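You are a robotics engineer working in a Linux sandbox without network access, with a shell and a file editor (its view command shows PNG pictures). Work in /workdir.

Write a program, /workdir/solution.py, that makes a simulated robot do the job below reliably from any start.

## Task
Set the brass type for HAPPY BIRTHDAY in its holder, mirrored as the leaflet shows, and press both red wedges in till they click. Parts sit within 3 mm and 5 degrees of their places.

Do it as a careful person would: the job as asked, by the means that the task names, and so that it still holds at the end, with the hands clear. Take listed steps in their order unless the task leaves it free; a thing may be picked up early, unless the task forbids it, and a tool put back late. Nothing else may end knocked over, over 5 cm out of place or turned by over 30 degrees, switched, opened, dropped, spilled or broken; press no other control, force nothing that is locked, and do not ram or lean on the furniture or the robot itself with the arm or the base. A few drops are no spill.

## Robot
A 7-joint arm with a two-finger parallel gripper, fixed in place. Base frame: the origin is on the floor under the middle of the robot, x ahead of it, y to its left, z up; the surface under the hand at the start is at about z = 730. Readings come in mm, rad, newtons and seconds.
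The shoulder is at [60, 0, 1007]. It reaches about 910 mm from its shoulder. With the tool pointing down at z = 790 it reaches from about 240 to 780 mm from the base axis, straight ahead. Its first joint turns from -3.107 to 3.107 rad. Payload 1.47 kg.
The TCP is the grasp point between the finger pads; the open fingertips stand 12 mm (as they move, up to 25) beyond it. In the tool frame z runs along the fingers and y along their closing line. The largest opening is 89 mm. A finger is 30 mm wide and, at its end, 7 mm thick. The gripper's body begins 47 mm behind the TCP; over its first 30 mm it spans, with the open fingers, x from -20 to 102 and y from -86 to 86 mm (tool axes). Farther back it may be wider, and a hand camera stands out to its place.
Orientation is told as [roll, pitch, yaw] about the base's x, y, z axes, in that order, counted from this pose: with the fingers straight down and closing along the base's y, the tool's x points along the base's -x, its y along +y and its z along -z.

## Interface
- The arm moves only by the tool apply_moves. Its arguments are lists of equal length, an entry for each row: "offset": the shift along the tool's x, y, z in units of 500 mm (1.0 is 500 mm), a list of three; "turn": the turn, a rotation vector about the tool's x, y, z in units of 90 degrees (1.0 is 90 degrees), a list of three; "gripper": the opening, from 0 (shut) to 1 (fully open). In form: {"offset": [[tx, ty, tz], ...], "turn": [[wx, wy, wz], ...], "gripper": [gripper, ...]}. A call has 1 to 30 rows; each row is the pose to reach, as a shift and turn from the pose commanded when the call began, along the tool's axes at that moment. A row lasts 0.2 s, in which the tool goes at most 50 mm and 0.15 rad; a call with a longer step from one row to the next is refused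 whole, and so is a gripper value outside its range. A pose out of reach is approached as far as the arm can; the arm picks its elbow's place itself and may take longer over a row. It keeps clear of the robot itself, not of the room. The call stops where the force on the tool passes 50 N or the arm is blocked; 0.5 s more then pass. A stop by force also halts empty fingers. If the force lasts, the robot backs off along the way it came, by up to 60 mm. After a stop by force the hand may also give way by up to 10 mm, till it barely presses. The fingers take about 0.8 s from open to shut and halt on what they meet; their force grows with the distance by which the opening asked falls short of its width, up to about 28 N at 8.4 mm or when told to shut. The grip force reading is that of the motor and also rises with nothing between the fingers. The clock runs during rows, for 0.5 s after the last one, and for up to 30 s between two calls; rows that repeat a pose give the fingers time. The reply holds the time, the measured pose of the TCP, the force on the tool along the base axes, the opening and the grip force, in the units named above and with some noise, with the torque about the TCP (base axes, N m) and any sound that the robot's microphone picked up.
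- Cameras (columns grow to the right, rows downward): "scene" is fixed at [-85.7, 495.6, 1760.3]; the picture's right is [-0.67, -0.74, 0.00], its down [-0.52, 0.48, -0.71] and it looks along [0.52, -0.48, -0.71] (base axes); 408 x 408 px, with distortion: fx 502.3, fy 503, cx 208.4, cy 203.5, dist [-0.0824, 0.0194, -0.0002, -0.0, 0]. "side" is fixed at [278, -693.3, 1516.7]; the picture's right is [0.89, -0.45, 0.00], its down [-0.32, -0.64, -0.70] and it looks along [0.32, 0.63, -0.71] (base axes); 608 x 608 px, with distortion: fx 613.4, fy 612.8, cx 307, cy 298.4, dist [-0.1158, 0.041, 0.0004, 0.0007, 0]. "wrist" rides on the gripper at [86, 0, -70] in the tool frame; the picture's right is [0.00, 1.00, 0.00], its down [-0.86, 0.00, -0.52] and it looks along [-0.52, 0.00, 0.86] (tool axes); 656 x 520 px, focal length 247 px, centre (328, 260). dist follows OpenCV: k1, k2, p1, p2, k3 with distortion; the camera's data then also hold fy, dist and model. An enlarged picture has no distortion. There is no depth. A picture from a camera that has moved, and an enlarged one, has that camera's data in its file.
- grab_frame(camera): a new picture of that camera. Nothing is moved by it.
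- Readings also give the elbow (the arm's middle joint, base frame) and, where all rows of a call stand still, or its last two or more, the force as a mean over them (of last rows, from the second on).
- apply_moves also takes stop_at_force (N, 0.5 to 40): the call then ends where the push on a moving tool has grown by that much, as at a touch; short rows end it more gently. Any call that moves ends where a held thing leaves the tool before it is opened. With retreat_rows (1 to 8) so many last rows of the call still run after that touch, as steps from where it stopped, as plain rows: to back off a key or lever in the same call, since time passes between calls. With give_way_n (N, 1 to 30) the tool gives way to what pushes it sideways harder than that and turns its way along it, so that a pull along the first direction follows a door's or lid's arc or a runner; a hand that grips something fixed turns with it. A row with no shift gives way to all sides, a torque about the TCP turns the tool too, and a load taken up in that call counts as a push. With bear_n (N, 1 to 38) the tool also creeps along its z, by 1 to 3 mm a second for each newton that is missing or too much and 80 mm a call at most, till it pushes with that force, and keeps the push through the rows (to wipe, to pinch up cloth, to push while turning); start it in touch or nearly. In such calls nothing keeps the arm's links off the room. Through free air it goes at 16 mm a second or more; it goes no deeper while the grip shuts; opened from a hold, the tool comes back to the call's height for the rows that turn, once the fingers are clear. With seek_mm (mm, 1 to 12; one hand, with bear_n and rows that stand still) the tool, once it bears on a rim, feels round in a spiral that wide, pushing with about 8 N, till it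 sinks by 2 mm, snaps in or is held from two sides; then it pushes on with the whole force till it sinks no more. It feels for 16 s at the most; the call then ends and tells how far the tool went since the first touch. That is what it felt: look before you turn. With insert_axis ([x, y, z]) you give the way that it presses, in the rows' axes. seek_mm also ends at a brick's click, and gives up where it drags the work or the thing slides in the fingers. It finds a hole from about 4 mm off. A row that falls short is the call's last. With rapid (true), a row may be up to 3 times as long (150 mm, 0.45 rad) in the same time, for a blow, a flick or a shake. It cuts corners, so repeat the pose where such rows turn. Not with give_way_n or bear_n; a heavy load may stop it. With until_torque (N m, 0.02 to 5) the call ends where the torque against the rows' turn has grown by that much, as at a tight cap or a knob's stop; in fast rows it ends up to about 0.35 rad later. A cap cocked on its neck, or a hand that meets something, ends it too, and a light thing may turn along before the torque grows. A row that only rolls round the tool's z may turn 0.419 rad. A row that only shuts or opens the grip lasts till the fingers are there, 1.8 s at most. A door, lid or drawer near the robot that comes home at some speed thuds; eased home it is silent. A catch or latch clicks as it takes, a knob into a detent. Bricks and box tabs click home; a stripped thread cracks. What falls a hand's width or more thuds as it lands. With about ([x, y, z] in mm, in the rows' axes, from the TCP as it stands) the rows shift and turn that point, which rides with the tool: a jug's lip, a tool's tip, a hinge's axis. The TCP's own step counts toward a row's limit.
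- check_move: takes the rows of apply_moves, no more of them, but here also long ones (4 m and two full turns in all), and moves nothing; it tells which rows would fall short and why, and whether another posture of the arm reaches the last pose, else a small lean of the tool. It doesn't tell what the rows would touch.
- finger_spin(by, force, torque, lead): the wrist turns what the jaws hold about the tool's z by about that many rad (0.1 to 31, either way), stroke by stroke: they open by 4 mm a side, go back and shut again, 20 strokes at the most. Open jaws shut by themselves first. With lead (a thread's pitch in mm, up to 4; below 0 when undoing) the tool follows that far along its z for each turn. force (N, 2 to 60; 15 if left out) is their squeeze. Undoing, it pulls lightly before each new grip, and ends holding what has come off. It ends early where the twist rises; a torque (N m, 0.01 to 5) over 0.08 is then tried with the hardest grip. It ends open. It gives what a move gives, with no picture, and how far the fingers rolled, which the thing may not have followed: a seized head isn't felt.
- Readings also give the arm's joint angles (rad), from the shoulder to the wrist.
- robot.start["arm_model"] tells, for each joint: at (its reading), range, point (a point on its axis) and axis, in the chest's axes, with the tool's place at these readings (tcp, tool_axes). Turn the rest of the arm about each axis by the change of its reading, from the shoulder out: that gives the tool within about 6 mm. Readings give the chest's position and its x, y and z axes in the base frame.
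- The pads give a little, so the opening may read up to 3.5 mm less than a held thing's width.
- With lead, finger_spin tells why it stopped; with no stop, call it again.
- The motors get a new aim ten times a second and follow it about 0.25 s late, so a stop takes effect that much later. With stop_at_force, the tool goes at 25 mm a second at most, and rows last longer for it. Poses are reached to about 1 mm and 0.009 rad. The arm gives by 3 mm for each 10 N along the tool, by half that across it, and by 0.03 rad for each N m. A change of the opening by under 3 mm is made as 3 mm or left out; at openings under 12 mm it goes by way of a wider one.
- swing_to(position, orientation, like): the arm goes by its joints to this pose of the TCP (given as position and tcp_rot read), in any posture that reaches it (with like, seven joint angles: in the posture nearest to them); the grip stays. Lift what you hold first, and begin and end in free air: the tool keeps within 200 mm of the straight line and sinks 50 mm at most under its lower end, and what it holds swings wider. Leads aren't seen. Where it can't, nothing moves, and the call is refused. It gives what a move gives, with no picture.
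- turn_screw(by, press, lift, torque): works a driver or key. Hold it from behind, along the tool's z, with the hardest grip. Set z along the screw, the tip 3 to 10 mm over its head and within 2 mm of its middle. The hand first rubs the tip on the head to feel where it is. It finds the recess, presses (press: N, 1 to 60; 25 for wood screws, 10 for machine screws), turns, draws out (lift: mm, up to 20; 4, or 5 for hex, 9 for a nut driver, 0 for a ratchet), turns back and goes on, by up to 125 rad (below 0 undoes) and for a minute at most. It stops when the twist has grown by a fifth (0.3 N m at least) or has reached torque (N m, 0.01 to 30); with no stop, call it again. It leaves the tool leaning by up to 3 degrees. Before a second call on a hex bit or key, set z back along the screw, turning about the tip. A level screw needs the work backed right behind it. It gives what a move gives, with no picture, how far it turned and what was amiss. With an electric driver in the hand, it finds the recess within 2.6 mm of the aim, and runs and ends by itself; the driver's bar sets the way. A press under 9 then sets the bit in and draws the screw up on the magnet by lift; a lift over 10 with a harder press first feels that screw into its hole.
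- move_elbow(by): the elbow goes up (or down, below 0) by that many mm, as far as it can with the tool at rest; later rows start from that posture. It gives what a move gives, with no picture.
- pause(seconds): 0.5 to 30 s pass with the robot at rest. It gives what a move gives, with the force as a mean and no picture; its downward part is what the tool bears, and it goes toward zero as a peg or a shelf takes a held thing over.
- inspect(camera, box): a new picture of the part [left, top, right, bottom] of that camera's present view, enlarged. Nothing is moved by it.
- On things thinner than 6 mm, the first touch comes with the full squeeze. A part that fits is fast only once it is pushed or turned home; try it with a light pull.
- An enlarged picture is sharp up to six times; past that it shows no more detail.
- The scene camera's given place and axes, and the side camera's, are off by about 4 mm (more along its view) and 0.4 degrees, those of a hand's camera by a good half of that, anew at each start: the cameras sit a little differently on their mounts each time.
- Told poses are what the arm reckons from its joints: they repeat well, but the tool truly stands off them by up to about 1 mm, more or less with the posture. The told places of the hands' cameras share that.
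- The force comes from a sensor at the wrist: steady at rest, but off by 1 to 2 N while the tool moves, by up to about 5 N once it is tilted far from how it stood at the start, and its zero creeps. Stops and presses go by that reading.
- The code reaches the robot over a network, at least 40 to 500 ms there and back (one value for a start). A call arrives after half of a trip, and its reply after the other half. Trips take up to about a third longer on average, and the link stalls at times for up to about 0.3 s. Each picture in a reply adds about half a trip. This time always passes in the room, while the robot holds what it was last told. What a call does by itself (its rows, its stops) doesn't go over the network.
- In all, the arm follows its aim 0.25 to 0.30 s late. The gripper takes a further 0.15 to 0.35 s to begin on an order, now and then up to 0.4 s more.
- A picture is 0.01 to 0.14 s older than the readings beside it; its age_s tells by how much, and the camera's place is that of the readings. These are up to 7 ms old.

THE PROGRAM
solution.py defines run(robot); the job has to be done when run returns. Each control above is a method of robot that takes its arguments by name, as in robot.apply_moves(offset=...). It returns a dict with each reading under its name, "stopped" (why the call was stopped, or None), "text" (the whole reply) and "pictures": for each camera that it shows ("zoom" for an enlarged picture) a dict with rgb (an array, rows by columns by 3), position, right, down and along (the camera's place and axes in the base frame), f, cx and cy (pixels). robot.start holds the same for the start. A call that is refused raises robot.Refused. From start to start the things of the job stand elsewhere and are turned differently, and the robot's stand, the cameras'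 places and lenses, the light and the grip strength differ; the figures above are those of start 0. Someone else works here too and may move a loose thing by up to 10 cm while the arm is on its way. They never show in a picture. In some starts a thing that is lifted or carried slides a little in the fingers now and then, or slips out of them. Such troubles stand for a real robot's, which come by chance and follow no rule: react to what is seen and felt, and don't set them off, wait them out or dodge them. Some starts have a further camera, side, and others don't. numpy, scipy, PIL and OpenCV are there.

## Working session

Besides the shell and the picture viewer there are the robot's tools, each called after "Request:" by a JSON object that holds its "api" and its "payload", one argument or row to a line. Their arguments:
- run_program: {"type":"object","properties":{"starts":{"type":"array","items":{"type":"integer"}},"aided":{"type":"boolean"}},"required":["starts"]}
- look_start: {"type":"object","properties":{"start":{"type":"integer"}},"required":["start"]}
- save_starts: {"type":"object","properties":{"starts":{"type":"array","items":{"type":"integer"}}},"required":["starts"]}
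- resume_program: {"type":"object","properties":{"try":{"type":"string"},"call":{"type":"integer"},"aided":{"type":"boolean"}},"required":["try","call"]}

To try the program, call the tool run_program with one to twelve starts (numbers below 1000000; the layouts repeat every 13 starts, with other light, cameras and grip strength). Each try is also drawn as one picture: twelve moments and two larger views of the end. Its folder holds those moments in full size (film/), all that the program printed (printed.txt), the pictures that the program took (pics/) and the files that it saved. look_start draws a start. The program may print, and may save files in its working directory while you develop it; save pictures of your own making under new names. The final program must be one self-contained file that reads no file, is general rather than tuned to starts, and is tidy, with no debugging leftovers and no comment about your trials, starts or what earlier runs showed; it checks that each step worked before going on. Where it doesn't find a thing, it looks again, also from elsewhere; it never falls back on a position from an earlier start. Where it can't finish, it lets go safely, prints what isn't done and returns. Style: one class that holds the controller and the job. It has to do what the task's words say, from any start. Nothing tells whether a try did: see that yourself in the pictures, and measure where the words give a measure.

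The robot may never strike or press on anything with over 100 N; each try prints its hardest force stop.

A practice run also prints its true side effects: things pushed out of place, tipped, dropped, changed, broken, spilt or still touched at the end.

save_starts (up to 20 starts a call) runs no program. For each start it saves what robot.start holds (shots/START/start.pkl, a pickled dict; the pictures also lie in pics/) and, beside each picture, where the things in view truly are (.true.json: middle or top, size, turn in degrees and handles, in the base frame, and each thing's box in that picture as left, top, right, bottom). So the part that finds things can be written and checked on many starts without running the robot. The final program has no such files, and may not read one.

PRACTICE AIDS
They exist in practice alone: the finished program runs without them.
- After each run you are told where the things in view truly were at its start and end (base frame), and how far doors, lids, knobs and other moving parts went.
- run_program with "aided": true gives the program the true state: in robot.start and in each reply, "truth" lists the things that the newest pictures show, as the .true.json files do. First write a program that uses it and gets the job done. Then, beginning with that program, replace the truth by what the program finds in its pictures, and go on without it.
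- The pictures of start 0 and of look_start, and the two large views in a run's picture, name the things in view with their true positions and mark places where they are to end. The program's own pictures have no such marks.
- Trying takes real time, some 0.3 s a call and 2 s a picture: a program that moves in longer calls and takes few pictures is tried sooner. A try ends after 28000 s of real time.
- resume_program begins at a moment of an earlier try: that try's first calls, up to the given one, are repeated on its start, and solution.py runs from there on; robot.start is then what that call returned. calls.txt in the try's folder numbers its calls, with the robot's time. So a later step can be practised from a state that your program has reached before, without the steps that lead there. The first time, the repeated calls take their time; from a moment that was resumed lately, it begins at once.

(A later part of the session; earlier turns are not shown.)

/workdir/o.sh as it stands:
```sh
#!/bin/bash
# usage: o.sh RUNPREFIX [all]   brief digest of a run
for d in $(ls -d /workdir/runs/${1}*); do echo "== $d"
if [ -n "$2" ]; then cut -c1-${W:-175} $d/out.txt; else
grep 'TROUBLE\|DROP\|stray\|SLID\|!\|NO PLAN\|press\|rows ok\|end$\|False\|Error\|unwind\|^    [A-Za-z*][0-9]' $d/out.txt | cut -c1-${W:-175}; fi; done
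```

Request:
{"api": "run_program", "payload": {
  "starts": [2601,39002,52003,65004,78005,91006,104007,117008,143009,156010,169011,182012]
}}

```text
start 2601: the program ran to its end; ended at 1351 s after 1029 calls; force stops 0; side effects: none; picture: runs/035_start2601/film.png
truly, at the start (base frame, mm): star type middle [511.0, 50.0, 751.0], turned -55.0 degrees; letter h type middle [502.0, 471.0, 751.0], turned -78.0 degrees; letter a type middle [637.0, -204.0, 741.0], turned -125.0 degrees; letter p type middle [653.0, -33.0, 751.0], turned -137.0 degrees; letter p type middle [473.0, 378.0, 743.0], turned 86.0 degrees; letter y type middle [512.0, 335.0, 751.0], turned -9.0 degrees; star type middle [602.0, -160.0, 751.0], turned 27.0 degrees; letter b type middle [629.0, 315.0, 751.0], turned 43.0 degrees; letter i type middle [612.0, -8.0, 751.0], turned 158.0 degrees; letter r type middle [503.0, 198.0, 751.0], turned -45.0 degrees; letter t type middle [565.0, 341.0, 751.0], turned -3.0 degrees; letter h type middle [560.0, 406.0, 751.0], turned -115.0 degrees; letter d type middle [562.0, 450.0, 751.0], turned 94.0 degrees; letter a type middle [737.0, -4.0, 751.0], turned 42.0 degrees; letter y type middle [738.0, -68.0, 751.0], turned -179.0 degrees; locking wedge middle [737.0, 292.0, 746.0], turned 4.0 degrees
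truly, at the end (base frame, mm): star type middle [607.0, 74.0, 759.0], turned -90.0 degrees; letter h type middle [399.0, 301.0, 742.0], turned 160.0 degrees; letter a type middle [637.0, -204.0, 741.0], turned -125.0 degrees; letter p type middle [653.0, -33.0, 751.0], turned -137.0 degrees; letter p type middle [473.0, 378.0, 743.0], turned 86.0 degrees; letter y type middle [512.0, 335.0, 751.0], turned -9.0 degrees; star type middle [602.0, -160.0, 751.0], turned 27.0 degrees; letter b type middle [629.0, 315.0, 751.0], turned 43.0 degrees; letter i type middle [612.0, -8.0, 751.0], turned 158.0 degrees; letter r type middle [503.0, 198.0, 751.0], turned -45.0 degrees; letter t type middle [565.0, 341.0, 751.0], turned -3.0 degrees; letter h type middle [606.0, 98.0, 763.0], turned -90.0 degrees; letter d type middle [562.0, 450.0, 751.0], turned 94.0 degrees; letter a type middle [737.0, -4.0, 751.0], turned 42.0 degrees; letter y type middle [738.0, -68.0, 751.0], turned -179.0 degrees; locking wedge middle [737.0, 292.0, 746.0], turned 3.0 degrees
Starting afresh: the arm stopped on its way (stopped in row 9: the held thing left the tool; the commanded pose is now the measured one).
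Starting afresh: the part slipped out of the fingers.
Starting afresh: the arm stopped on its way (stopped in row 3: the held thing left the tool; the commanded pose is now the measured one).
Starting afresh: the H does not get to its slot.
Starting afresh: the part slipped out of the fingers.
Starting afresh: the part slipped out of the fingers.
Starting afresh: the part slipped out of the fingers.
Starting afresh: the arm stopped on its way (stopped in row 1: the held thing left the tool; the commanded pose is now the measured one).
Not done: set the H, set the A, set the P, set the P, set the Y, set the *, set the B, set the I, set the R, set the T, set the H, set the D, set the A, set the Y, set the wedge, set the wedge, press a wedge home, press a wedge home
#................

start 39002: the program ran to its end; ended at 735 s after 456 calls; force stops 0; side effects: none; picture: runs/035_start39002/film.png
truly, at the start (base frame, mm): star type middle [705.0, -157.0, 751.0], turned -65.0 degrees; letter h type middle [637.0, 442.0, 751.0], turned -60.0 degrees; letter a type middle [520.0, 40.0, 741.0], turned 22.0 degrees; letter p type middle [644.0, 313.0, 751.0], turned -48.0 degrees; letter p type middle [745.0, 497.0, 739.0], turned -89.0 degrees; letter y type middle [550.0, 417.0, 751.0], turned -58.0 degrees; star type middle [559.0, -155.0, 751.0], turned 81.0 degrees; letter b type middle [723.0, 358.0, 751.0], turned 165.0 degrees; letter i type middle [706.0, -22.0, 751.0], turned -102.0 degrees; letter r type middle [549.0, 287.0, 751.0], turned -126.0 degrees; letter t type middle [784.0, 312.0, 751.0], turned 89.0 degrees; letter h type middle [788.0, 466.0, 751.0], turned -36.0 degrees; letter d type middle [562.0, 167.0, 751.0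], turned 100.0 degrees; letter a type middle [772.0, -17.0, 751.0], turned 15.0 degrees; letter y type middle [647.0, -69.0, 751.0], turned 62.0 degrees; locking wedge middle [630.0, -13.0, 746.0], turned -87.0 degrees
truly, at the end (base frame, mm): star type middle [657.0, 74.0, 759.0], turned 90.0 degrees; letter h type middle [614.0, 141.0, 759.0], turned -90.0 degrees; letter a type middle [614.0, 183.0, 759.0], turned -90.0 degrees; letter p type middle [658.0, 139.0, 759.0], turned -90.0 degrees; letter p type middle [659.0, 157.0, 759.0], turned -90.0 degrees; letter y type middle [614.0, 204.0, 759.0], turned -90.0 degrees; star type middle [659.0, 201.0, 759.0], turned 90.0 degrees; letter b type middle [614.0, 70.0, 759.0], turned -90.0 degrees; letter i type middle [614.0, 86.0, 759.0], turned 90.0 degrees; letter r type middle [614.0, 102.0, 759.0], turned -90.0 degrees; letter t type middle [614.0, 121.0, 759.0], turned -90.0 degrees; letter h type middle [658.0, 98.0, 759.0], turned -90.0 degrees; letter d type middle [614.0, 162.0, 759.0], turned -90.0 degrees; letter a type middle [658.0, 119.0, 759.0], turned -90.0 degrees; letter y type middle [659.0, 177.0, 759.0], turned -90.0 degrees; locking wedge middle [614.0, 223.0, 757.0], turned -90.0 degrees
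Both rows are set and locked.
#################

start 52003: the program ran to its end; ended at 779 s after 524 calls; force stops 0; side effects: none; picture: runs/035_start52003/film.png
truly, at the start (base frame, mm): star type middle [470.0, -44.0, 743.0], turned -106.0 degrees; letter h type middle [466.0, 76.0, 743.0], turned 94.0 degrees; letter a type middle [604.0, -215.0, 741.0], turned -33.0 degrees; letter p type middle [629.0, -72.0, 751.0], turned 105.0 degrees; letter p type middle [580.0, 402.0, 751.0], turned 156.0 degrees; letter y type middle [505.0, 334.0, 751.0], turned 165.0 degrees; star type middle [567.0, -110.0, 751.0], turned 180.0 degrees; letter b type middle [660.0, 278.0, 751.0], turned -173.0 degrees; letter i type middle [737.0, -9.0, 751.0], turned -149.0 degrees; letter r type middle [684.0, -105.0, 751.0], turned 36.0 degrees; letter t type middle [707.0, 346.0, 751.0], turned -50.0 degrees; letter h type middle [510.0, 170.0, 751.0], turned -97.0 degrees; letter d type middle [563.0, 451.0, 751.0], turned -96.0 degrees; letter a type middle [675.0, -19.0, 751.0], turned -125.0 degrees; letter y type middle [580.0, -49.0, 751.0], turned -51.0 degrees; locking wedge middle [742.0, 277.0, 746.0], turned -32.0 degrees
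truly, at the end (base frame, mm): star type middle [607.0, 201.0, 759.0], turned -90.0 degrees; letter h type middle [563.0, 141.0, 759.0], turned -90.0 degrees; letter a type middle [563.0, 183.0, 759.0], turned -90.0 degrees; letter p type middle [608.0, 139.0, 759.0], turned -90.0 degrees; letter p type middle [608.0, 157.0, 759.0], turned -90.0 degrees; letter y type middle [608.0, 177.0, 759.0], turned -90.0 degrees; star type middle [607.0, 73.0, 759.0], turned -90.0 degrees; letter b type middle [563.0, 70.0, 759.0], turned -90.0 degrees; letter i type middle [563.0, 85.0, 759.0], turned 90.0 degrees; letter r type middle [563.0, 101.0, 759.0], turned -90.0 degrees; letter t type middle [563.0, 121.0, 759.0], turned -90.0 degrees; letter h type middle [608.0, 97.0, 759.0], turned -90.0 degrees; letter d type middle [563.0, 162.0, 759.0], turned -90.0 degrees; letter a type middle [608.0, 119.0, 759.0], turned -90.0 degrees; letter y type middle [563.0, 204.0, 759.0], turned -90.0 degrees; locking wedge middle [563.0, 223.0, 757.0], turned -90.0 degrees
Starting afresh: the fingers did not get hold of a part as planned.
Both rows are set and locked.
#################

start 65004: the program ran to its end; ended at 690 s after 407 calls; force stops 0; side effects: none; picture: runs/035_start65004/film.png
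truly, at the start (base frame, mm): star type middle [482.0, -119.0, 747.0], turned -49.0 degrees; letter h type middle [498.0, 174.0, 751.0], turned -164.0 degrees; letter a type middle [481.0, 1.0, 746.0], turned -53.0 degrees; letter p type middle [655.0, -148.0, 751.0], turned 80.0 degrees; letter p type middle [621.0, 257.0, 751.0], turned -86.0 degrees; letter y type middle [758.0, 287.0, 746.0], turned 114.0 degrees; star type middle [542.0, -249.0, 751.0], turned -89.0 degrees; letter b type middle [606.0, 130.0, 751.0], turned -124.0 degrees; letter i type middle [605.0, -173.0, 751.0], turned 162.0 degrees; letter r type middle [472.0, -242.0, 740.0], turned -148.0 degrees; letter t type middle [652.0, 134.0, 751.0], turned 74.0 degrees; letter h type middle [737.0, 232.0, 751.0], turned 74.0 degrees; letter d type middle [561.0, 307.0, 751.0], turned 113.0 degrees; letter a type middle [611.0, -133.0, 751.0], turned 180.0 degrees; letter y type middle [678.0, -222.0, 751.0], turned -146.0 degrees; locking wedge middle [700.0, 149.0, 746.0], turned 112.0 degrees
truly, at the end (base frame, mm): star type middle [608.0, -77.0, 759.0], turned 90.0 degrees; letter h type middle [563.0, -9.0, 759.0], turned -90.0 degrees; letter a type middle [564.0, 33.0, 759.0], turned -90.0 degrees; letter p type middle [608.0, -11.0, 759.0], turned -90.0 degrees; letter p type middle [607.0, 7.0, 759.0], turned -90.0 degrees; letter y type middle [564.0, 54.0, 759.0], turned -90.0 degrees; star type middle [608.0, 50.0, 759.0], turned -90.0 degrees; letter b type middle [564.0, -81.0, 759.0], turned -90.0 degrees; letter i type middle [564.0, -65.0, 759.0], turned -90.0 degrees; letter r type middle [564.0, -49.0, 759.0], turned -90.0 degrees; letter t type middle [563.0,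 -29.0, 759.0], turned -90.0 degrees; letter h type middle [608.0, -53.0, 759.0], turned -90.0 degrees; letter d type middle [564.0, 12.0, 759.0], turned -90.0 degrees; letter a type middle [608.0, -31.0, 759.0], turned -90.0 degrees; letter y type middle [608.0, 27.0, 759.0], turned -90.0 degrees; locking wedge middle [564.0, 73.0, 757.0], turned 90.0 degrees
Both rows are set and locked.
#################

start 78005: the program ran to its end; ended at 787 s after 456 calls; force stops 0; side effects: none; picture: runs/035_start78005/film.png
truly, at the start (base frame, mm): star type middle [501.0, -215.0, 751.0], turned -13.0 degrees; letter h type middle [512.0, 301.0, 751.0], turned -80.0 degrees; letter a type middle [571.0, -229.0, 751.0], turned -68.0 degrees; letter p type middle [637.0, -65.0, 751.0], turned 172.0 degrees; letter p type middle [566.0, 410.0, 751.0], turned -87.0 degrees; letter y type middle [469.0, 404.0, 743.0], turned 112.0 degrees; star type middle [516.0, -168.0, 751.0], turned -79.0 degrees; letter b type middle [743.0, 315.0, 751.0], turned 148.0 degrees; letter i type middle [708.0, -70.0, 751.0], turned 95.0 degrees; letter r type middle [768.0, -178.0, 743.0], turned -97.0 degrees; letter t type middle [665.0, 220.0, 751.0], turned -140.0 degrees; letter h type middle [724.0, 417.0, 751.0], turned 74.0 degrees; letter d type middle [646.0, 447.0, 740.0], turned -171.0 degrees; letter a type middle [585.0, -40.0, 751.0], turned 106.0 degrees; letter y type middle [568.0, -88.0, 751.0], turned 157.0 degrees; locking wedge middle [709.0, 252.0, 746.0], turned 86.0 degrees
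truly, at the end (base frame, mm): star type middle [608.0, 151.0, 759.0], turned 90.0 degrees; letter h type middle [564.0, 91.0, 759.0], turned -90.0 degrees; letter a type middle [564.0, 133.0, 759.0], turned -90.0 degrees; letter p type middle [608.0, 89.0, 759.0], turned -90.0 degrees; letter p type middle [608.0, 107.0, 759.0], turned -90.0 degrees; letter y type middle [564.0, 154.0, 759.0], turned -90.0 degrees; star type middle [608.0, 23.0, 759.0], turned -90.0 degrees; letter b type middle [564.0, 20.0, 759.0], turned -90.0 degrees; letter i type middle [563.0, 35.0, 759.0], turned 90.0 degrees; letter r type middle [563.0, 51.0, 759.0], turned -90.0 degrees; letter t type middle [563.0, 71.0, 759.0], turned -90.0 degrees; letter h type middle [608.0, 47.0, 759.0], turned -90.0 degrees; letter d type middle [564.0, 112.0, 759.0], turned -90.0 degrees; letter a type middle [608.0, 69.0, 759.0], turned -90.0 degrees; letter y type middle [608.0, 127.0, 759.0], turned -90.0 degrees; locking wedge middle [564.0, 173.0, 757.0], turned 90.0 degrees
Both rows are set and locked.
#################

start 91006: the program ran to its end; ended at 869 s after 514 calls; force stops 0; side effects: none; picture: runs/035_start91006/film.png
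truly, at the start (base frame, mm): star type middle [626.0, -159.0, 751.0], turned 81.0 degrees; letter h type middle [463.0, 103.0, 740.0], turned 17.0 degrees; letter a type middle [554.0, -224.0, 751.0], turned 10.0 degrees; letter p type middle [586.0, -37.0, 751.0], turned 5.0 degrees; letter p type middle [710.0, 354.0, 751.0], turned -71.0 degrees; letter y type middle [668.0, 392.0, 751.0], turned 13.0 degrees; star type middle [567.0, -139.0, 751.0], turned -48.0 degrees; letter b type middle [700.0, 315.0, 751.0], turned -92.0 degrees; letter i type middle [655.0, -73.0, 751.0], turned -140.0 degrees; letter r type middle [488.0, -244.0, 742.0], turned -103.0 degrees; letter t type middle [578.0, 237.0, 751.0], turned 178.0 degrees; letter h type middle [578.0, 401.0, 751.0], turned 27.0 degrees; letter d type middle [504.0, 201.0, 751.0], turned 7.0 degrees; letter a type middle [762.0, 244.0, 741.0], turned -178.0 degrees; letter y type middle [764.0, -71.0, 740.0], turned 122.0 degrees; locking wedge middle [626.0, 273.0, 746.0], turned -13.0 degrees
truly, at the end (base frame, mm): star type middle [607.0, 150.0, 759.0], turned 90.0 degrees; letter h type middle [564.0, 91.0, 759.0], turned -90.0 degrees; letter a type middle [608.0, 69.0, 759.0], turned -90.0 degrees; letter p type middle [608.0, 107.0, 759.0], turned -90.0 degrees; letter p type middle [608.0, 89.0, 759.0], turned -90.0 degrees; letter y type middle [608.0, 127.0, 759.0], turned -90.0 degrees; star type middle [607.0, 23.0, 759.0], turned 90.0 degrees; letter b type middle [563.0, 19.0, 759.0], turned -90.0 degrees; letter i type middle [563.0, 35.0, 759.0], turned 90.0 degrees; letter r type middle [563.0, 51.0, 759.0], turned -90.0 degrees; letter t type middle [563.0, 71.0, 759.0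], turned -90.0 degrees; letter h type middle [608.0, 47.0, 759.0], turned -90.0 degrees; letter d type middle [563.0, 112.0, 759.0], turned -90.0 degrees; letter a type middle [563.0, 133.0, 759.0], turned -90.0 degrees; letter y type middle [564.0, 154.0, 759.0], turned -90.0 degrees; locking wedge middle [608.0, 173.0, 757.0], turned -90.0 degrees
Both rows are set and locked.
#################

start 104007: the program ran to its end; ended at 735 s after 507 calls; force stops 0; side effects: none; picture: runs/035_start104007/film.png
truly, at the start (base frame, mm): star type middle [602.0, -273.0, 751.0], turned -165.0 degrees; letter h type middle [474.0, 97.0, 740.0], turned -102.0 degrees; letter a type middle [480.0, -226.0, 746.0], turned -81.0 degrees; letter p type middle [731.0, -174.0, 751.0], turned 178.0 degrees; letter p type middle [484.0, 199.0, 747.0], turned -62.0 degrees; letter y type middle [609.0, 388.0, 746.0], turned 178.0 degrees; star type middle [507.0, -316.0, 743.0], turned 178.0 degrees; letter b type middle [705.0, 253.0, 751.0], turned -148.0 degrees; letter i type middle [581.0, -109.0, 751.0], turned -179.0 degrees; letter r type middle [529.0, -166.0, 751.0], turned -100.0 degrees; letter t type middle [664.0, 263.0, 751.0], turned 23.0 degrees; letter h type middle [534.0, 225.0, 751.0], turned 21.0 degrees; letter d type middle [650.0, 360.0, 751.0], turned -111.0 degrees; letter a type middle [671.0, -170.0, 751.0], turned 100.0 degrees; letter y type middle [718.0, -99.0, 751.0], turned -141.0 degrees; locking wedge middle [657.0, -83.0, 746.0], turned 4.0 degrees
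truly, at the end (base frame, mm): star type middle [608.0, -27.0, 759.0], turned -90.0 degrees; letter h type middle [564.0, 41.0, 759.0], turned -90.0 degrees; letter a type middle [564.0, 83.0, 759.0], turned -90.0 degrees; letter p type middle [608.0, 38.0, 759.0], turned -90.0 degrees; letter p type middle [608.0, 57.0, 759.0], turned -90.0 degrees; letter y type middle [564.0, 104.0, 759.0], turned -90.0 degrees; star type middle [608.0, 100.0, 759.0], turned -90.0 degrees; letter b type middle [564.0, -31.0, 759.0], turned -90.0 degrees; letter i type middle [564.0, -15.0, 759.0], turned 90.0 degrees; letter r type middle [564.0, 1.0, 759.0], turned -90.0 degrees; letter t type middle [564.0, 21.0, 759.0], turned -90.0 degrees; letter h type middle [608.0, -3.0, 759.0], turned -90.0 degrees; letter d type middle [563.0, 62.0, 759.0], turned -90.0 degrees; letter a type middle [608.0, 18.0, 759.0], turned -90.0 degrees; letter y type middle [608.0, 76.0, 759.0], turned -90.0 degrees; locking wedge middle [564.0, 123.0, 757.0], turned 90.0 degrees
Starting afresh: the fingers did not get hold of a part as planned.
Both rows are set and locked.
#################

start 117008: the program ran to its end; ended at 722 s after 419 calls; force stops 0; side effects: none; picture: runs/035_start117008/film.png
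truly, at the start (base frame, mm): star type middle [532.0, 148.0, 746.0], turned -86.0 degrees; letter h type middle [560.0, 285.0, 751.0], turned -20.0 degrees; letter a type middle [670.0, -166.0, 751.0], turned -67.0 degrees; letter p type middle [665.0, -36.0, 751.0], turned 79.0 degrees; letter p type middle [556.0, 194.0, 751.0], turned 144.0 degrees; letter y type middle [582.0, 392.0, 751.0], turned -19.0 degrees; star type middle [530.0, 85.0, 746.0], turned -59.0 degrees; letter b type middle [746.0, 326.0, 751.0], turned 3.0 degrees; letter i type middle [783.0, -60.0, 751.0], turned 119.0 degrees; letter r type middle [532.0, -144.0, 746.0], turned -135.0 degrees; letter t type middle [638.0, 306.0, 751.0], turned 13.0 degrees; letter h type middle [592.0, 474.0, 751.0], turned 35.0 degrees; letter d type middle [677.0, 482.0, 748.0], turned 147.0 degrees; letter a type middle [702.0, 22.0, 751.0], turned 9.0 degrees; letter y type middle [617.0, -23.0, 751.0], turned 178.0 degrees; locking wedge middle [652.0, 8.0, 746.0], turned 16.0 degrees
truly, at the end (base frame, mm): star type middle [658.0, 73.0, 759.0], turned -90.0 degrees; letter h type middle [613.0, 141.0, 759.0], turned -90.0 degrees; letter a type middle [614.0, 183.0, 759.0], turned -90.0 degrees; letter p type middle [658.0, 157.0, 759.0], turned -90.0 degrees; letter p type middle [658.0, 139.0, 759.0], turned -90.0 degrees; letter y type middle [614.0, 204.0, 759.0], turned -90.0 degrees; star type middle [658.0, 201.0, 759.0], turned -90.0 degrees; letter b type middle [613.0, 70.0, 759.0], turned -90.0 degrees; letter i type middle [613.0, 86.0, 759.0], turned 90.0 degrees; letter r type middle [613.0, 102.0, 759.0], turned -90.0 degrees; letter t type middle [613.0, 121.0, 759.0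], turned -90.0 degrees; letter h type middle [658.0, 98.0, 759.0], turned -90.0 degrees; letter d type middle [613.0, 162.0, 759.0], turned -90.0 degrees; letter a type middle [658.0, 119.0, 759.0], turned -90.0 degrees; letter y type middle [658.0, 177.0, 759.0], turned -90.0 degrees; locking wedge middle [658.0, 223.0, 757.0], turned 90.0 degrees
Both rows are set and locked.
#################

start 143009: the program ran to its end; ended at 557 s after 399 calls; force stops 0; side effects: none; picture: runs/035_start143009/film.png
truly, at the start (base frame, mm): star type middle [718.0, -208.0, 751.0], turned 46.0 degrees; letter h type middle [628.0, 327.0, 751.0], turned 171.0 degrees; letter a type middle [561.0, -268.0, 751.0], turned -41.0 degrees; letter p type middle [678.0, -90.0, 751.0], turned 25.0 degrees; letter p type middle [498.0, 124.0, 751.0], turned 48.0 degrees; letter y type middle [620.0, 371.0, 751.0], turned -1.0 degrees; star type middle [510.0, -201.0, 751.0], turned 50.0 degrees; letter b type middle [569.0, 206.0, 751.0], turned 178.0 degrees; letter i type middle [660.0, -166.0, 751.0], turned -25.0 degrees; letter r type middle [510.0, -98.0, 751.0], turned 11.0 degrees; letter t type middle [732.0, 213.0, 751.0], turned -26.0 degrees; letter h type middle [509.0, 58.0, 751.0], turned -57.0 degrees; letter d type middle [739.0, 271.0, 751.0], turned -173.0 degrees; letter a type middle [713.0, -136.0, 751.0], turned -146.0 degrees; letter y type middle [585.0, -142.0, 751.0], turned 0.0 degrees; locking wedge middle [657.0, 160.0, 746.0], turned -93.0 degrees
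truly, at the end (base frame, mm): star type middle [608.0, -27.0, 759.0], turned -90.0 degrees; letter h type middle [608.0, -2.0, 759.0], turned -90.0 degrees; letter a type middle [608.0, 19.0, 759.0], turned -90.0 degrees; letter p type middle [608.0, 39.0, 759.0], turned -90.0 degrees; letter p type middle [608.0, 57.0, 759.0], turned -90.0 degrees; letter y type middle [608.0, 77.0, 759.0], turned -90.0 degrees; star type middle [608.0, 101.0, 759.0], turned -90.0 degrees; letter b type middle [564.0, -30.0, 759.0], turned -90.0 degrees; letter i type middle [564.0, -14.0, 759.0], turned 90.0 degrees; letter r type middle [564.0, 2.0, 759.0], turned -90.0 degrees; letter t type middle [564.0, 21.0, 759.0], turned -90.0 degrees; letter h type middle [564.0, 41.0, 759.0], turned -90.0 degrees; letter d type middle [564.0, 62.0, 759.0], turned -90.0 degrees; letter a type middle [563.0, 83.0, 759.0], turned -90.0 degrees; letter y type middle [564.0, 104.0, 759.0], turned -90.0 degrees; locking wedge middle [564.0, 123.0, 757.0], turned -90.0 degrees
Starting afresh: the fingers did not get hold of a part as planned.
Both rows are set and locked.
#################

start 156010: the program ran to its end; ended at 1065 s after 783 calls; force stops 0; side effects: none; picture: runs/035_start156010/film.png
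truly, at the start (base frame, mm): star type middle [499.0, -149.0, 751.0], turned 104.0 degrees; letter h type middle [534.0, 367.0, 751.0], turned -125.0 degrees; letter a type middle [589.0, -224.0, 751.0], turned 132.0 degrees; letter p type middle [635.0, -30.0, 751.0], turned -110.0 degrees; letter p type middle [508.0, 175.0, 751.0], turned -63.0 degrees; letter y type middle [732.0, 450.0, 743.0], turned 168.0 degrees; star type middle [695.0, -145.0, 751.0], turned 88.0 degrees; letter b type middle [700.0, 315.0, 751.0], turned -92.0 degrees; letter i type middle [693.0, -29.0, 751.0], turned 89.0 degrees; letter r type middle [519.0, -66.0, 751.0], turned -6.0 degrees; letter t type middle [690.0, 269.0, 751.0], turned 107.0 degrees; letter h type middle [639.0, 456.0, 740.0], turned 70.0 degrees; letter d type middle [670.0, 453.0, 740.0], turned -85.0 degrees; letter a type middle [716.0, -82.0, 751.0], turned 117.0 degrees; letter y type middle [620.0, -125.0, 751.0], turned 5.0 degrees; locking wedge middle [613.0, 273.0, 746.0], turned 31.0 degrees
truly, at the end (base frame, mm): star type middle [608.0, 151.0, 759.0], turned -90.0 degrees; letter h type middle [608.0, 48.0, 759.0], turned -90.0 degrees; letter a type middle [608.0, 69.0, 759.0], turned -90.0 degrees; letter p type middle [608.0, 89.0, 759.0], turned -90.0 degrees; letter p type middle [607.0, 107.0, 759.0], turned -90.0 degrees; letter y type middle [563.0, 154.0, 759.0], turned -90.0 degrees; star type middle [607.0, 24.0, 759.0], turned -90.0 degrees; letter b type middle [563.0, 20.0, 759.0], turned -90.0 degrees; letter i type middle [564.0, 35.0, 759.0], turned -90.0 degrees; letter r type middle [563.0, 51.0, 759.0], turned -90.0 degrees; letter t type middle [563.0, 71.0, 759.0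], turned -90.0 degrees; letter h type middle [563.0, 91.0, 759.0], turned -90.0 degrees; letter d type middle [563.0, 112.0, 759.0], turned -90.0 degrees; letter a type middle [563.0, 133.0, 759.0], turned -90.0 degrees; letter y type middle [608.0, 127.0, 759.0], turned -90.0 degrees; locking wedge middle [608.0, 173.0, 757.0], turned -90.0 degrees
Starting afresh: the arm stopped on its way (stopped in row 6: the held thing left the tool; the commanded pose is now the measured one).
Starting afresh: the arm stopped on its way (stopped in row 4: the held thing left the tool; the commanded pose is now the measured one).
Starting afresh: a part is not where it was.
Starting afresh: the arm stopped on its way (stopped in row 1: the held thing left the tool; the commanded pose is now the measured one).
Starting afresh: the arm stopped on its way (stopped in row 10: the held thing left the tool; the commanded pose is now the measured one).
Both rows are set and locked.
#################

start 169011: the program ran to its end; ended at 983 s after 676 calls; force stops 0; side effects: none; picture: runs/035_start169011/film.png
truly, at the start (base frame, mm): star type middle [483.0, -36.0, 747.0], turned 42.0 degrees; letter h type middle [480.0, 32.0, 745.0], turned 87.0 degrees; letter a type middle [473.0, -196.0, 741.0], turned 157.0 degrees; letter p type middle [707.0, -191.0, 751.0], turned 96.0 degrees; letter p type middle [511.0, 172.0, 751.0], turned 104.0 degrees; letter y type middle [693.0, 323.0, 751.0], turned 5.0 degrees; star type middle [686.0, -350.0, 746.0], turned 60.0 degrees; letter b type middle [738.0, 192.0, 751.0], turned -179.0 degrees; letter i type middle [624.0, -152.0, 751.0], turned 99.0 degrees; letter r type middle [607.0, -321.0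, 751.0], turned 22.0 degrees; letter t type middle [759.0, 108.0, 739.0], turned 0.0 degrees; letter h type middle [502.0, 319.0, 751.0], turned -138.0 degrees; letter d type middle [772.0, 289.0, 743.0], turned 92.0 degrees; letter a type middle [666.0, -161.0, 751.0], turned 96.0 degrees; letter y type middle [620.0, -225.0, 751.0], turned 5.0 degrees; locking wedge middle [688.0, 185.0, 746.0], turned -67.0 degrees
truly, at the end (base frame, mm): star type middle [608.0, -77.0, 759.0], turned -90.0 degrees; letter h type middle [564.0, -9.0, 759.0], turned -90.0 degrees; letter a type middle [564.0, 33.0, 759.0], turned -90.0 degrees; letter p type middle [607.0, 7.0, 759.0], turned -90.0 degrees; letter p type middle [608.0, -12.0, 759.0], turned -90.0 degrees; letter y type middle [563.0, 54.0, 759.0], turned -90.0 degrees; star type middle [608.0, 50.0, 759.0], turned 90.0 degrees; letter b type middle [563.0, -81.0, 759.0], turned -90.0 degrees; letter i type middle [563.0, -65.0, 759.0], turned 90.0 degrees; letter r type middle [564.0, -49.0, 759.0], turned -90.0 degrees; letter t type middle [563.0, -29.0, 759.0], turned -90.0 degrees; letter h type middle [608.0, -53.0, 759.0], turned -90.0 degrees; letter d type middle [564.0, 11.0, 759.0], turned -90.0 degrees; letter a type middle [607.0, -32.0, 759.0], turned -90.0 degrees; letter y type middle [608.0, 26.0, 759.0], turned -90.0 degrees; locking wedge middle [608.0, 73.0, 757.0], turned 90.0 degrees
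Starting afresh: the fingers did not get hold of a part as planned.
Starting afresh: the arm stopped on its way (stopped in row 4: the held thing left the tool; the commanded pose is now the measured one).
Starting afresh: the arm stopped on its way (stopped in row 22: the held thing left the tool; the commanded pose is now the measured one).
Both rows are set and locked.
#################

start 182012: the program ran to its end; ended at 846 s after 519 calls; force stops 0; side effects: none; picture: runs/035_start182012/film.png
truly, at the start (base frame, mm): star type middle [766.0, -255.0, 743.0], turned -97.0 degrees; letter h type middle [498.0, 253.0, 751.0], turned 126.0 degrees; letter a type middle [566.0, -270.0, 751.0], turned -116.0 degrees; letter p type middle [624.0, -77.0, 751.0], turned 95.0 degrees; letter p type middle [584.0, 386.0, 747.0], turned 28.0 degrees; letter y type middle [511.0, 151.0, 751.0], turned -147.0 degrees; star type middle [512.0, -91.0, 751.0], turned -23.0 degrees; letter b type middle [655.0, 223.0, 751.0], turned 94.0 degrees; letter i type middle [757.0, -133.0, 736.0], turned 180.0 degrees; letter r type middle [476.0, -227.0, 740.0], turned 47.0 degrees; letter t type middle [736.0, 170.0, 751.0], turned -147.0 degrees; letter h type middle [531.0, 361.0, 751.0], turned -1.0 degrees; letter d type middle [715.0, 331.0, 751.0], turned -117.0 degrees; letter a type middle [610.0, 205.0, 751.0], turned 40.0 degrees; letter y type middle [620.0, -175.0, 751.0], turned 5.0 degrees; locking wedge middle [755.0, -78.0, 737.0], turned 2.0 degrees
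truly, at the end (base frame, mm): star type middle [608.0, 101.0, 759.0], turned -90.0 degrees; letter h type middle [608.0, -3.0, 759.0], turned -90.0 degrees; letter a type middle [564.0, 83.0, 759.0], turned -90.0 degrees; letter p type middle [608.0, 39.0, 759.0], turned -90.0 degrees; letter p type middle [608.0, 57.0, 759.0], turned -90.0 degrees; letter y type middle [564.0, 104.0, 759.0], turned -90.0 degrees; star type middle [608.0, -27.0, 759.0], turned 90.0 degrees; letter b type middle [564.0, -30.0, 759.0], turned -90.0 degrees; letter i type middle [564.0, -15.0, 759.0], turned -90.0 degrees; letter r type middle [564.0, 1.0, 759.0], turned -90.0 degrees; letter t type middle [564.0, 21.0, 759.0], turned -90.0 degrees; letter h type middle [564.0, 41.0, 759.0], turned -90.0 degrees; letter d type middle [564.0, 62.0, 759.0], turned -90.0 degrees; letter a type middle [608.0, 19.0, 759.0], turned -90.0 degrees; letter y type middle [608.0, 77.0, 759.0], turned -90.0 degrees; locking wedge middle [564.0, 123.0, 757.0], turned -90.0 degrees
Both rows are set and locked.
#################
```

View /workdir/runs/035_start2601/film.png

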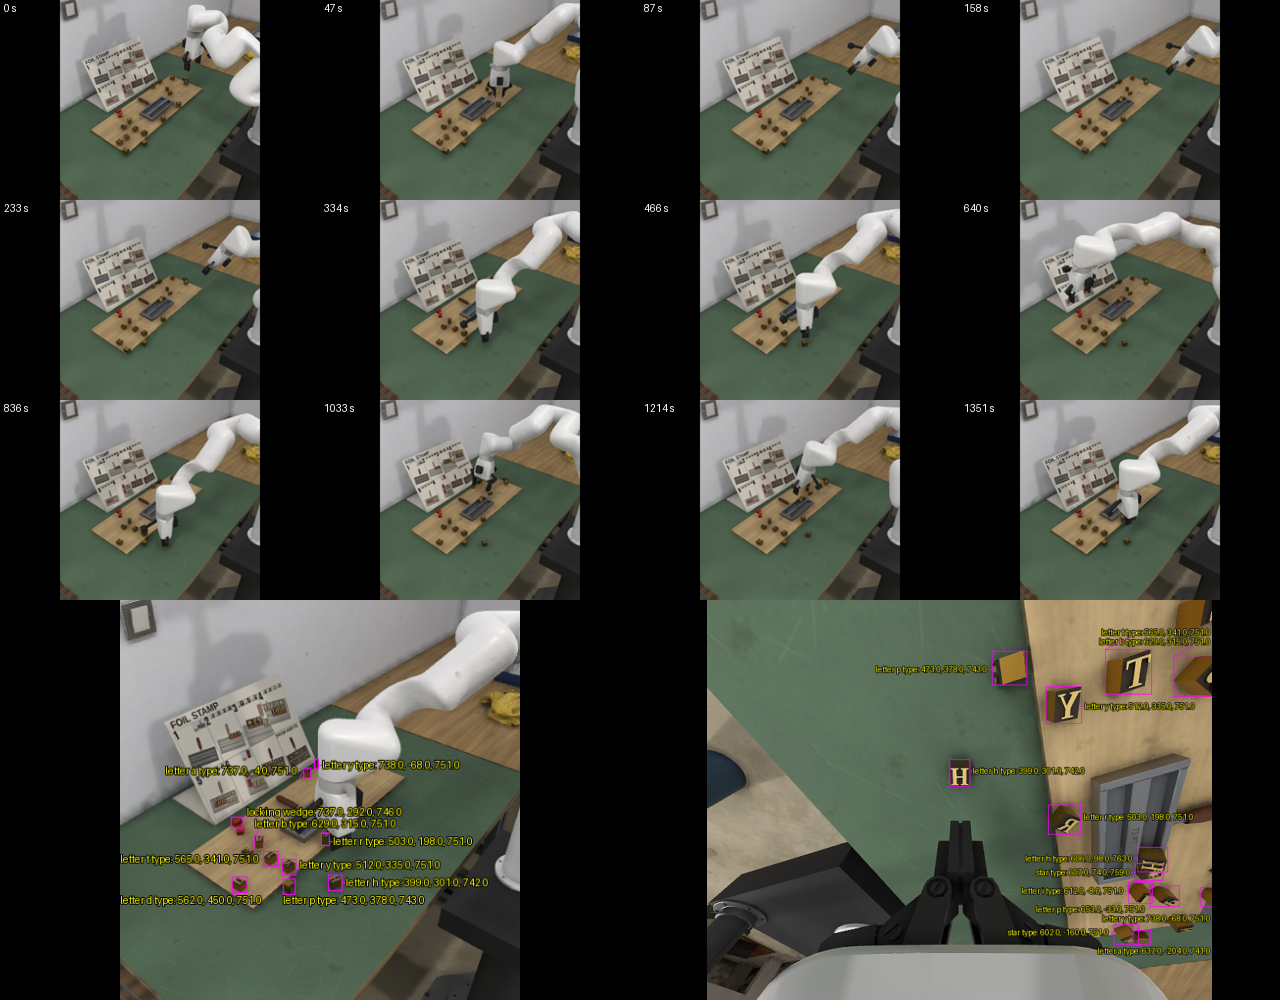

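```bash
cd /workdir && for s in 52003 104007 143009 169011; do echo == $s; grep -B3 'did not get hold' runs/035_start$s/out.txt | cut -c1-170; n=$(grep -n 'did not get hold' runs/035_start$s/moves.txt | head -1 | cut -d: -f1); sed -n "$((n-6)),$((n-1))p" runs/035_start$s/moves.txt | grep -v err | cut -c1-120; grep -A4 'did not get hold' runs/035_start$s/out.txt | grep 'plan\|round' | cut -c1-170;  done; cat dev/drop.py; python -c "import mujoco" ; python -c "import pybullet"; tail -qn1 runs/035*/out.txt
```

```text
== 52003
[115 136s] plan P [579.7 402.4 750. ] up[-0. -0.  1.] q0.87 L0.97 -> SLOT merit 142 w25/33 tilt 0/0 tw 1.1/-1.3 g[-8.1  0.  26.6] 0.4s
[117 141s]   hover d [ 0.6  -0.17 -0.17] 0.2deg q0.94 L0.89
[119 145s]   feel [ 0.14 -0.08 -0.03] F [0.3 0.2 0.3]
[122 150s] TROUBLE RuntimeError('the fingers did not get hold of a part as planned') ['pick']
120 146.9 apply_moves rows=2 {} p=[587.9 398.8 776.3] F=[ 0.3 -0.1  0.1] w=0.0 q=[ 0.63  0.88  0.02  1.29 -0.02  0.97  1
121 148.6 apply_moves rows=2 {} p=[587.9 398.8 776.3] F=[0.  0.1 0.1] w=32.8 q=[ 0.63  0.88  0.02  1.29 -0.02  0.97  1.0
122 150.0 apply_moves rows=4 {} p=[587.7 399.1 831.8] F=[0.5 0.  0.3] w=32.8 q=[ 0.63  0.81  0.02  1.26 -0.02  1.08  1.0
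[122 150s] TROUBLE RuntimeError('the fingers did not get hold of a part as planned') ['pick']
[171 180s] plan P [579.3 318.5 749.9] up[0. 0. 1.] q0.91 L0.97 -> SLOT merit 142 w25/33 tilt 0/0 tw 0.9/-1.3 g[-8.1  0.  26.6] 0.4s
== 104007
[361 530s] plan wedge [656.8 -82.7 745.9] up[ 1.  0. -0.] q0.62 L0.00 -> mat[420. 240. 737.] up[1. 0. 0.] merit 86 w25/33 tilt 0/0 tw -0.2/-1.5 g[22.   0.   3.4] 0.8s
[363 534s]   hover d [ 0.3  -0.33  0.41] 0.1deg q0.78 L0.00
[365 538s]   feel [ 0.16 -0.25  0.13] F [ 1.   0.4 -0.1]
[368 543s] TROUBLE RuntimeError('the fingers did not get hold of a part as planned') ['pick']
366 539.8 apply_moves rows=2 {} p=[653.9 -83.5 768.4] F=[ 0.9  0.4 -0.2] w=0.0 q=[-0.17  0.68  0.04  1.67 -0.03  0.79 -0
367 541.4 apply_moves rows=2 {} p=[653.9 -83.5 768.4] F=[ 0.9  0.5 -0.1] w=32.8 q=[-0.17  0.68  0.04  1.67 -0.03  0.79 -
368 542.8 apply_moves rows=4 {} p=[653.7 -83.2 823.8] F=[ 1.   0.1 -0.1] w=32.8 q=[-0.17  0.59  0.04  1.65 -0.03  0.9  -
[368 543s] TROUBLE RuntimeError('the fingers did not get hold of a part as planned') ['pick']
== 143009
[124 159s] plan Y [ 585.3 -142.   749.3] up[-0.  0.  1.] q0.90 L0.95 -> SLOT merit 143 w25/33 tilt 0/0 tw -0.3/1.7 g[-7.2  0.  26.6] 0.5s
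[126 163s]   hover d [-0.5  -0.5  -0.02] 0.3deg q0.90 L0.82
[128 167s]   feel [-0.27  0.13 -0.41] F [ 0.  -0.1  0.3]
[131 172s] TROUBLE RuntimeError('the fingers did not get hold of a part as planned') ['pick']
129 168.8 apply_moves rows=2 {} p=[ 577.3 -142.3  775.4] F=[ 0.  -0.2  0.3] w=0.0 q=[-0.21  0.49 -0.06  1.97  0.05  0.68
130 170.4 apply_moves rows=2 {} p=[ 577.3 -142.3  775.4] F=[0.  0.  0.2] w=32.8 q=[-0.21  0.49 -0.06  1.97  0.05  0.68 -
131 171.8 apply_moves rows=4 {} p=[ 577.5 -142.1  830.5] F=[0.  0.  0.1] w=32.8 q=[-0.21  0.39 -0.07  1.95  0.04  0.81 -
[131 172s] TROUBLE RuntimeError('the fingers did not get hold of a part as planned') ['pick']
[172 195s] plan Y [620.8 370.  749.8] up[-0.  0.  1.] q0.86 L0.97 -> SLOT merit 143 w25/33 tilt 0/0 tw 0.6/1.7 g[-7.2  0.  26.6] 0.4s
== 169011
[105 138s] plan P [ 707.3 -190.2  749.3] up[-0.  0.  1.] q0.90 L0.96 -> SLOT merit 141 w25/33 tilt 0/0 tw 1.2/-1.6 g[-8.1  0.  26.6] 0.3s
[107 145s]   hover d [ 0.33 -0.36  0.1 ] 0.1deg q0.93 L0.90
[109 149s]   feel [-0.25 -0.16 -0.29] F [ 0.1 -0.3  0.3]
[112 154s] TROUBLE RuntimeError('the fingers did not get hold of a part as planned') ['pick']
110 150.6 apply_moves rows=2 {} p=[ 708.1 -198.8  775.7] F=[-0.1 -0.3  0.3] w=0.0 q=[-0.19  0.96 -0.18  1.16  0.17  1.03
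111 152.2 apply_moves rows=2 {} p=[ 708.1 -198.8  775.7] F=[-0.2 -0.3  0.3] w=32.8 q=[-0.19  0.96 -0.18  1.16  0.17  1.0
112 153.6 apply_moves rows=4 {} p=[ 708.2 -198.9  830.6] F=[-0.2  0.1  0.4] w=32.8 q=[-0.19  0.89 -0.19  1.13  0.16  1.1
[112 154s] TROUBLE RuntimeError('the fingers did not get hold of a part as planned') ['pick']
[159 180s] plan P [511.9 173.3 749.3] up[-0. -0.  1.] q0.93 L0.98 -> SLOT merit 141 w25/33 tilt 0/0 tw -1.5/1.6 g[-8.1  0.  26.6] 0.4s
class Dropper(Dev):
    drops = 0; dice = np.random.default_rng(int(time.time()) + os.getpid())
    def put(s, plan, slot):
        if not (plan.rest.slot and s.drops < 7 and [x is slot for x in s.slots].index(True) > 1 and s.dice.random() < 0.45): return super().put(plan, slot)
        s.drops += 1
        at = np.r_[np.clip(slot.place[0, 3] + s.dice.uniform(-25, 50), -85, 85), slot.place[1, 3] + s.dice.uniform(-25, 25) * s.dice.integers(2), slot.place[2, 3] + 34]
        s.travel(s.holder @ pose(spin(2, s.dice.uniform(-40, 40) * s.dice.integers(2)) @ spin(1, s.dice.uniform(-15, 15)), at) @ s.grip)
        s.set_opening(plan.width + 20); lab = s.held.label; s.held = None
        s.move(s.line(s.aim, shifted(s.aim, UP * 60)))
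        v = Typesetter.close_up(s, moved(s.holder, CORNERS * (110, 70, 25))); cv2.imwrite(f'drop{s.drops}.jpg', cv2.resize(v.rgb, (420, 300))[..., ::-1])
        th = s.robot.truth; th = th['things'] if isinstance(th, dict) and 'things' in th else th
        odd = [list(t.values())[:5] for t in th if np.abs(moved(inv(s.holder), t['centre'])[:2] / (125, 75)).max() < 1 and (t['centre'][2] not in (757, 759) or list(t.values())[4] > 3)]
        s.say('DROP', s.drops, lab, 'slot', [x is slot for x in s.slots].index(True), odd)
        raise RuntimeError('test drop')
Dev0, Dev = Dev, Dropper
[507 735s] MB 303 cpu 44 end
[419 721s] MB 286 cpu 37 end
[399 557s] MB 304 cpu 40 end
[783 1065s] MB 318 cpu 92 end
[676 983s] MB 314 cpu 72 end
[519 846s] MB 285 cpu 42 end
[1029 1351s] MB 310 cpu 211 end
[456 734s] MB 286 cpu 39 end
[524 779s] MB 320 cpu 49 end
[407 690s] MB 285 cpu 36 end
[456 786s] MB 286 cpu 38 end
[514 868s] MB 285 cpu 40 endTraceback (most recent call last):
  File "<string>", line 1, in <module>
    import pybullet
ModuleNotFoundError: No module named 'pybullet'
```

```bash
cd /workdir && for s in 156010 169011; do W=170 ./o.sh 035_start$s | grep -v '^    [A-Za-z*][01]\.\|unwind\|press\|rows ok'; done; grep -B2 'left the tool' runs/035_start{2601,156010,169011}/moves.txt | grep 'left the tool' | cut -c1-150
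```

```text
== /workdir/runs/035_start156010
   ! 61 stopped in row 6: the held thing left the tool; the commande {} [0.3 0.3 0. ]
[61 54s] TROUBLE RuntimeError('the arm stopped on its way (stopped in row 6: the held thing left the tool; the commanded pose is now the  ['put', 'travel', 'move']
    stray * [604.4  25.7 762.2] up[-0.   -0.59  0.81] q0.73 L0.99 [13.6 12.5 10.3]
   ! 215 stopped in row 4: the held thing left the tool; the commande {} [ 1.  -0.2  0. ]
[215 255s] TROUBLE RuntimeError('the arm stopped on its way (stopped in row 4: the held thing left the tool; the commanded pose is now the  ['put', 'travel', 'move']
[260 288s] TROUBLE RuntimeError('a part is not where it was') ['pick', 'relocate', 'relocate']
   ! 461 stopped in row 3: the held thing left the tool; the commande {} [ 1.5  0.8 -0.4]
   ! 462 stopped in row 1: the held thing left the tool; the commande {} [ 0.8  0.7 -0.2]
[462 594s] TROUBLE RuntimeError('the arm stopped on its way (stopped in row 1: the held thing left the tool; the commanded pose is now the  ['pick', 'move']
[597 797s]   hold SLID [ 1.79 -0.06  1.67] 0.7 q0.79 L0.64 w25.2
[597 797s]   hold SLID [ 0.73 -0.05  3.12] 1.9 q0.92 L0.74 w25.2
   ! 612 stopped in row 10: the held thing left the tool; the command {} [ 1.4  2.5 -0.6]
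[612 821s] TROUBLE RuntimeError('the arm stopped on its way (stopped in row 10: the held thing left the tool; the commanded pose is now the ['put', 'travel', 'move']
   ! 743 None {'heard': 'snap'} [-7.8 -1.6 18.4]
[752 1020s]   hold SLID [ 1.05 -0.02  0.91] 1.7 q0.80 L0.00 w25.2
[752 1020s]   hold SLID [ 0.7  -0.03  1.31] 1.6 q0.81 L0.00 w25.2
   ! 778 None {'heard': 'snap'} [-5.3 -1.6 17.9]
[783 1065s] MB 318 cpu 92 end
== /workdir/runs/035_start169011
[112 154s] TROUBLE RuntimeError('the fingers did not get hold of a part as planned') ['pick']
   ! 236 stopped in row 4: the held thing left the tool; the commande {} [ 0.1 -0.3  0.4]
[236 316s] TROUBLE RuntimeError('the arm stopped on its way (stopped in row 4: the held thing left the tool; the commanded pose is now the  ['put', 'travel', 'move']
[417 590s]   hold SLID [ 1.34 -0.04  1.05] -2.3 q0.73 L0.87 w25.2
[417 590s]   hold SLID [-0.94  0.02  3.29] -3.6 q0.94 L0.90 w25.2
   ! 550 stopped in row 22: the held thing left the tool; the command {} [ 0.  -0.4  0.4]
[550 816s] TROUBLE RuntimeError('the arm stopped on its way (stopped in row 22: the held thing left the tool; the commanded pose is now the ['put', 'travel', 'move']
[616 890s]   hold SLID [ 1.71 -0.02  1.69] 0.7 q0.74 L0.00 w25.2
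[616 890s]   hold SLID [ 1.75 -0.02  1.66] 0.6 q0.74 L0.00 w25.2
   ! 626 None {'heard': 'snap'} [-7.9 -0.8 17.3]
   ! 671 None {'heard': 'snap'} [-9.4 -2.  18. ]
[676 983s] MB 314 cpu 72 end
runs/035_start2601/moves.txt:73 80.3 apply_moves rows=9 {} p=[607.1 110.  816.5] F=[ 0.   0.  -0.2] w=0.0 q=[-0.46  0.62  0.75  1.83 -0.52  0.9  -1.03
runs/035_start2601/moves.txt:# TROUBLE RuntimeError('the arm stopped on its way (stopped in row 9: the held thing left the tool; the commanded pose is
runs/035_start2601/moves.txt:132 148.5 apply_moves rows=3 {} p=[501.6 471.8 823.7] F=[ 0.5 -0.1 -0.2] w=0.0 q=[ 0.66  0.76  0.22  1.38 -0.18  1.02  0.
runs/035_start2601/moves.txt:193 224.0 apply_moves rows=7 {} p=[471.3 385.7 813.2] F=[0.2 0.2 0. ] w=0.0 q=[ 0.32  0.56  0.49  1.82 -0.34  0.85 -0.48]
runs/035_start2601/moves.txt:# TROUBLE RuntimeError('the arm stopped on its way (stopped in row 3: the held thing left the tool; the commanded pose is
runs/035_start2601/moves.txt:707 900.6 apply_moves rows=3 {} p=[399.9 320.5 813.9] F=[ 0.6 -0.2 -0.4] w=0.0 q=[ 0.41  0.24  0.35  2.24 -0.13  0.67 -0.
runs/035_start2601/moves.txt:768 969.3 apply_moves rows=3 {} p=[400.6 319.6 812.6] F=[ 0.8 -0.1 -0.5] w=0.0 q=[ 0.77  0.23 -0.02  2.24  0.01  0.67  1.
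runs/035_start2601/moves.txt:905 1172.7 apply_moves rows=3 {} p=[419.6 259.3 814.5] F=[ 0.7  0.  -0.8] w=0.0 q=[ 0.77  0.16 -0.15  2.33  0.04  0.65  0
runs/035_start2601/moves.txt:1028 1349.9 apply_moves rows=5 {} p=[399.9 300.  813.6] F=[ 0.7  0.2 -0.4] w=0.0 q=[ 0.41  0.2   0.31  2.29 -0.1   0.66 -
runs/035_start2601/moves.txt:# TROUBLE RuntimeError('the arm stopped on its way (stopped in row 1: the held thing left the tool; the commanded pose is
runs/035_start156010/moves.txt:61 53.8 apply_moves rows=6 {} p=[606.1  30.  819.7] F=[0.3 0.3 0. ] w=0.0 q=[-0.1   0.44  0.17  1.91 -0.11  0.8   1.7 ]
runs/035_start156010/moves.txt:# TROUBLE RuntimeError('the arm stopped on its way (stopped in row 6: the held thing left the tool; the commanded pose 
runs/035_start156010/moves.txt:215 255.1 apply_moves rows=16 {} p=[611.9 -57.9 818.7] F=[ 1.  -0.2  0. ] w=0.0 q=[-0.17  0.47  0.07  1.87 -0.04  0.82 
runs/035_start156010/moves.txt:# TROUBLE RuntimeError('the arm stopped on its way (stopped in row 4: the held thing left the tool; the commanded pose 
runs/035_start156010/moves.txt:461 593.1 apply_moves rows=3 {} p=[394.  324.4 811.9] F=[ 1.5  0.8 -0.4] w=0.0 q=[ 0.48  0.24  0.29  2.25 -0.11  0.67  
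runs/035_start156010/moves.txt:462 593.7 apply_moves rows=2 {} p=[393.9 324.5 820.2] F=[ 0.8  0.7 -0.2] w=0.0 q=[ 0.48  0.22  0.29  2.24 -0.1   0.69  
runs/035_start156010/moves.txt:# TROUBLE RuntimeError('the arm stopped on its way (stopped in row 1: the held thing left the tool; the commanded pose 
runs/035_start156010/moves.txt:612 821.1 apply_moves rows=11 {} p=[412.3 310.9 799.3] F=[ 1.4  2.5 -0.6] w=0.0 q=[-0.36  0.54  0.92  2.19  0.14  0.7  
runs/035_start156010/moves.txt:# TROUBLE RuntimeError('the arm stopped on its way (stopped in row 10: the held thing left the tool; the commanded pose
runs/035_start169011/moves.txt:236 316.4 apply_moves rows=17 {} p=[698.1 127.8 824.5] F=[ 0.1 -0.3  0.4] w=0.0 q=[-0.07  0.74  0.35  1.45 -0.28  0.93 
runs/035_start169011/moves.txt:# TROUBLE RuntimeError('the arm stopped on its way (stopped in row 4: the held thing left the tool; the commanded pose 
runs/035_start169011/moves.txt:550 815.9 apply_moves rows=22 {} p=[ 416.2 -260.9  793.1] F=[ 0.  -0.4  0.4] w=0.0 q=[-0.39  0.45 -0.46  2.04  0.66  1.
runs/035_start169011/moves.txt:# TROUBLE RuntimeError('the arm stopped on its way (stopped in row 22: the held thing left the tool; the commanded pose
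```

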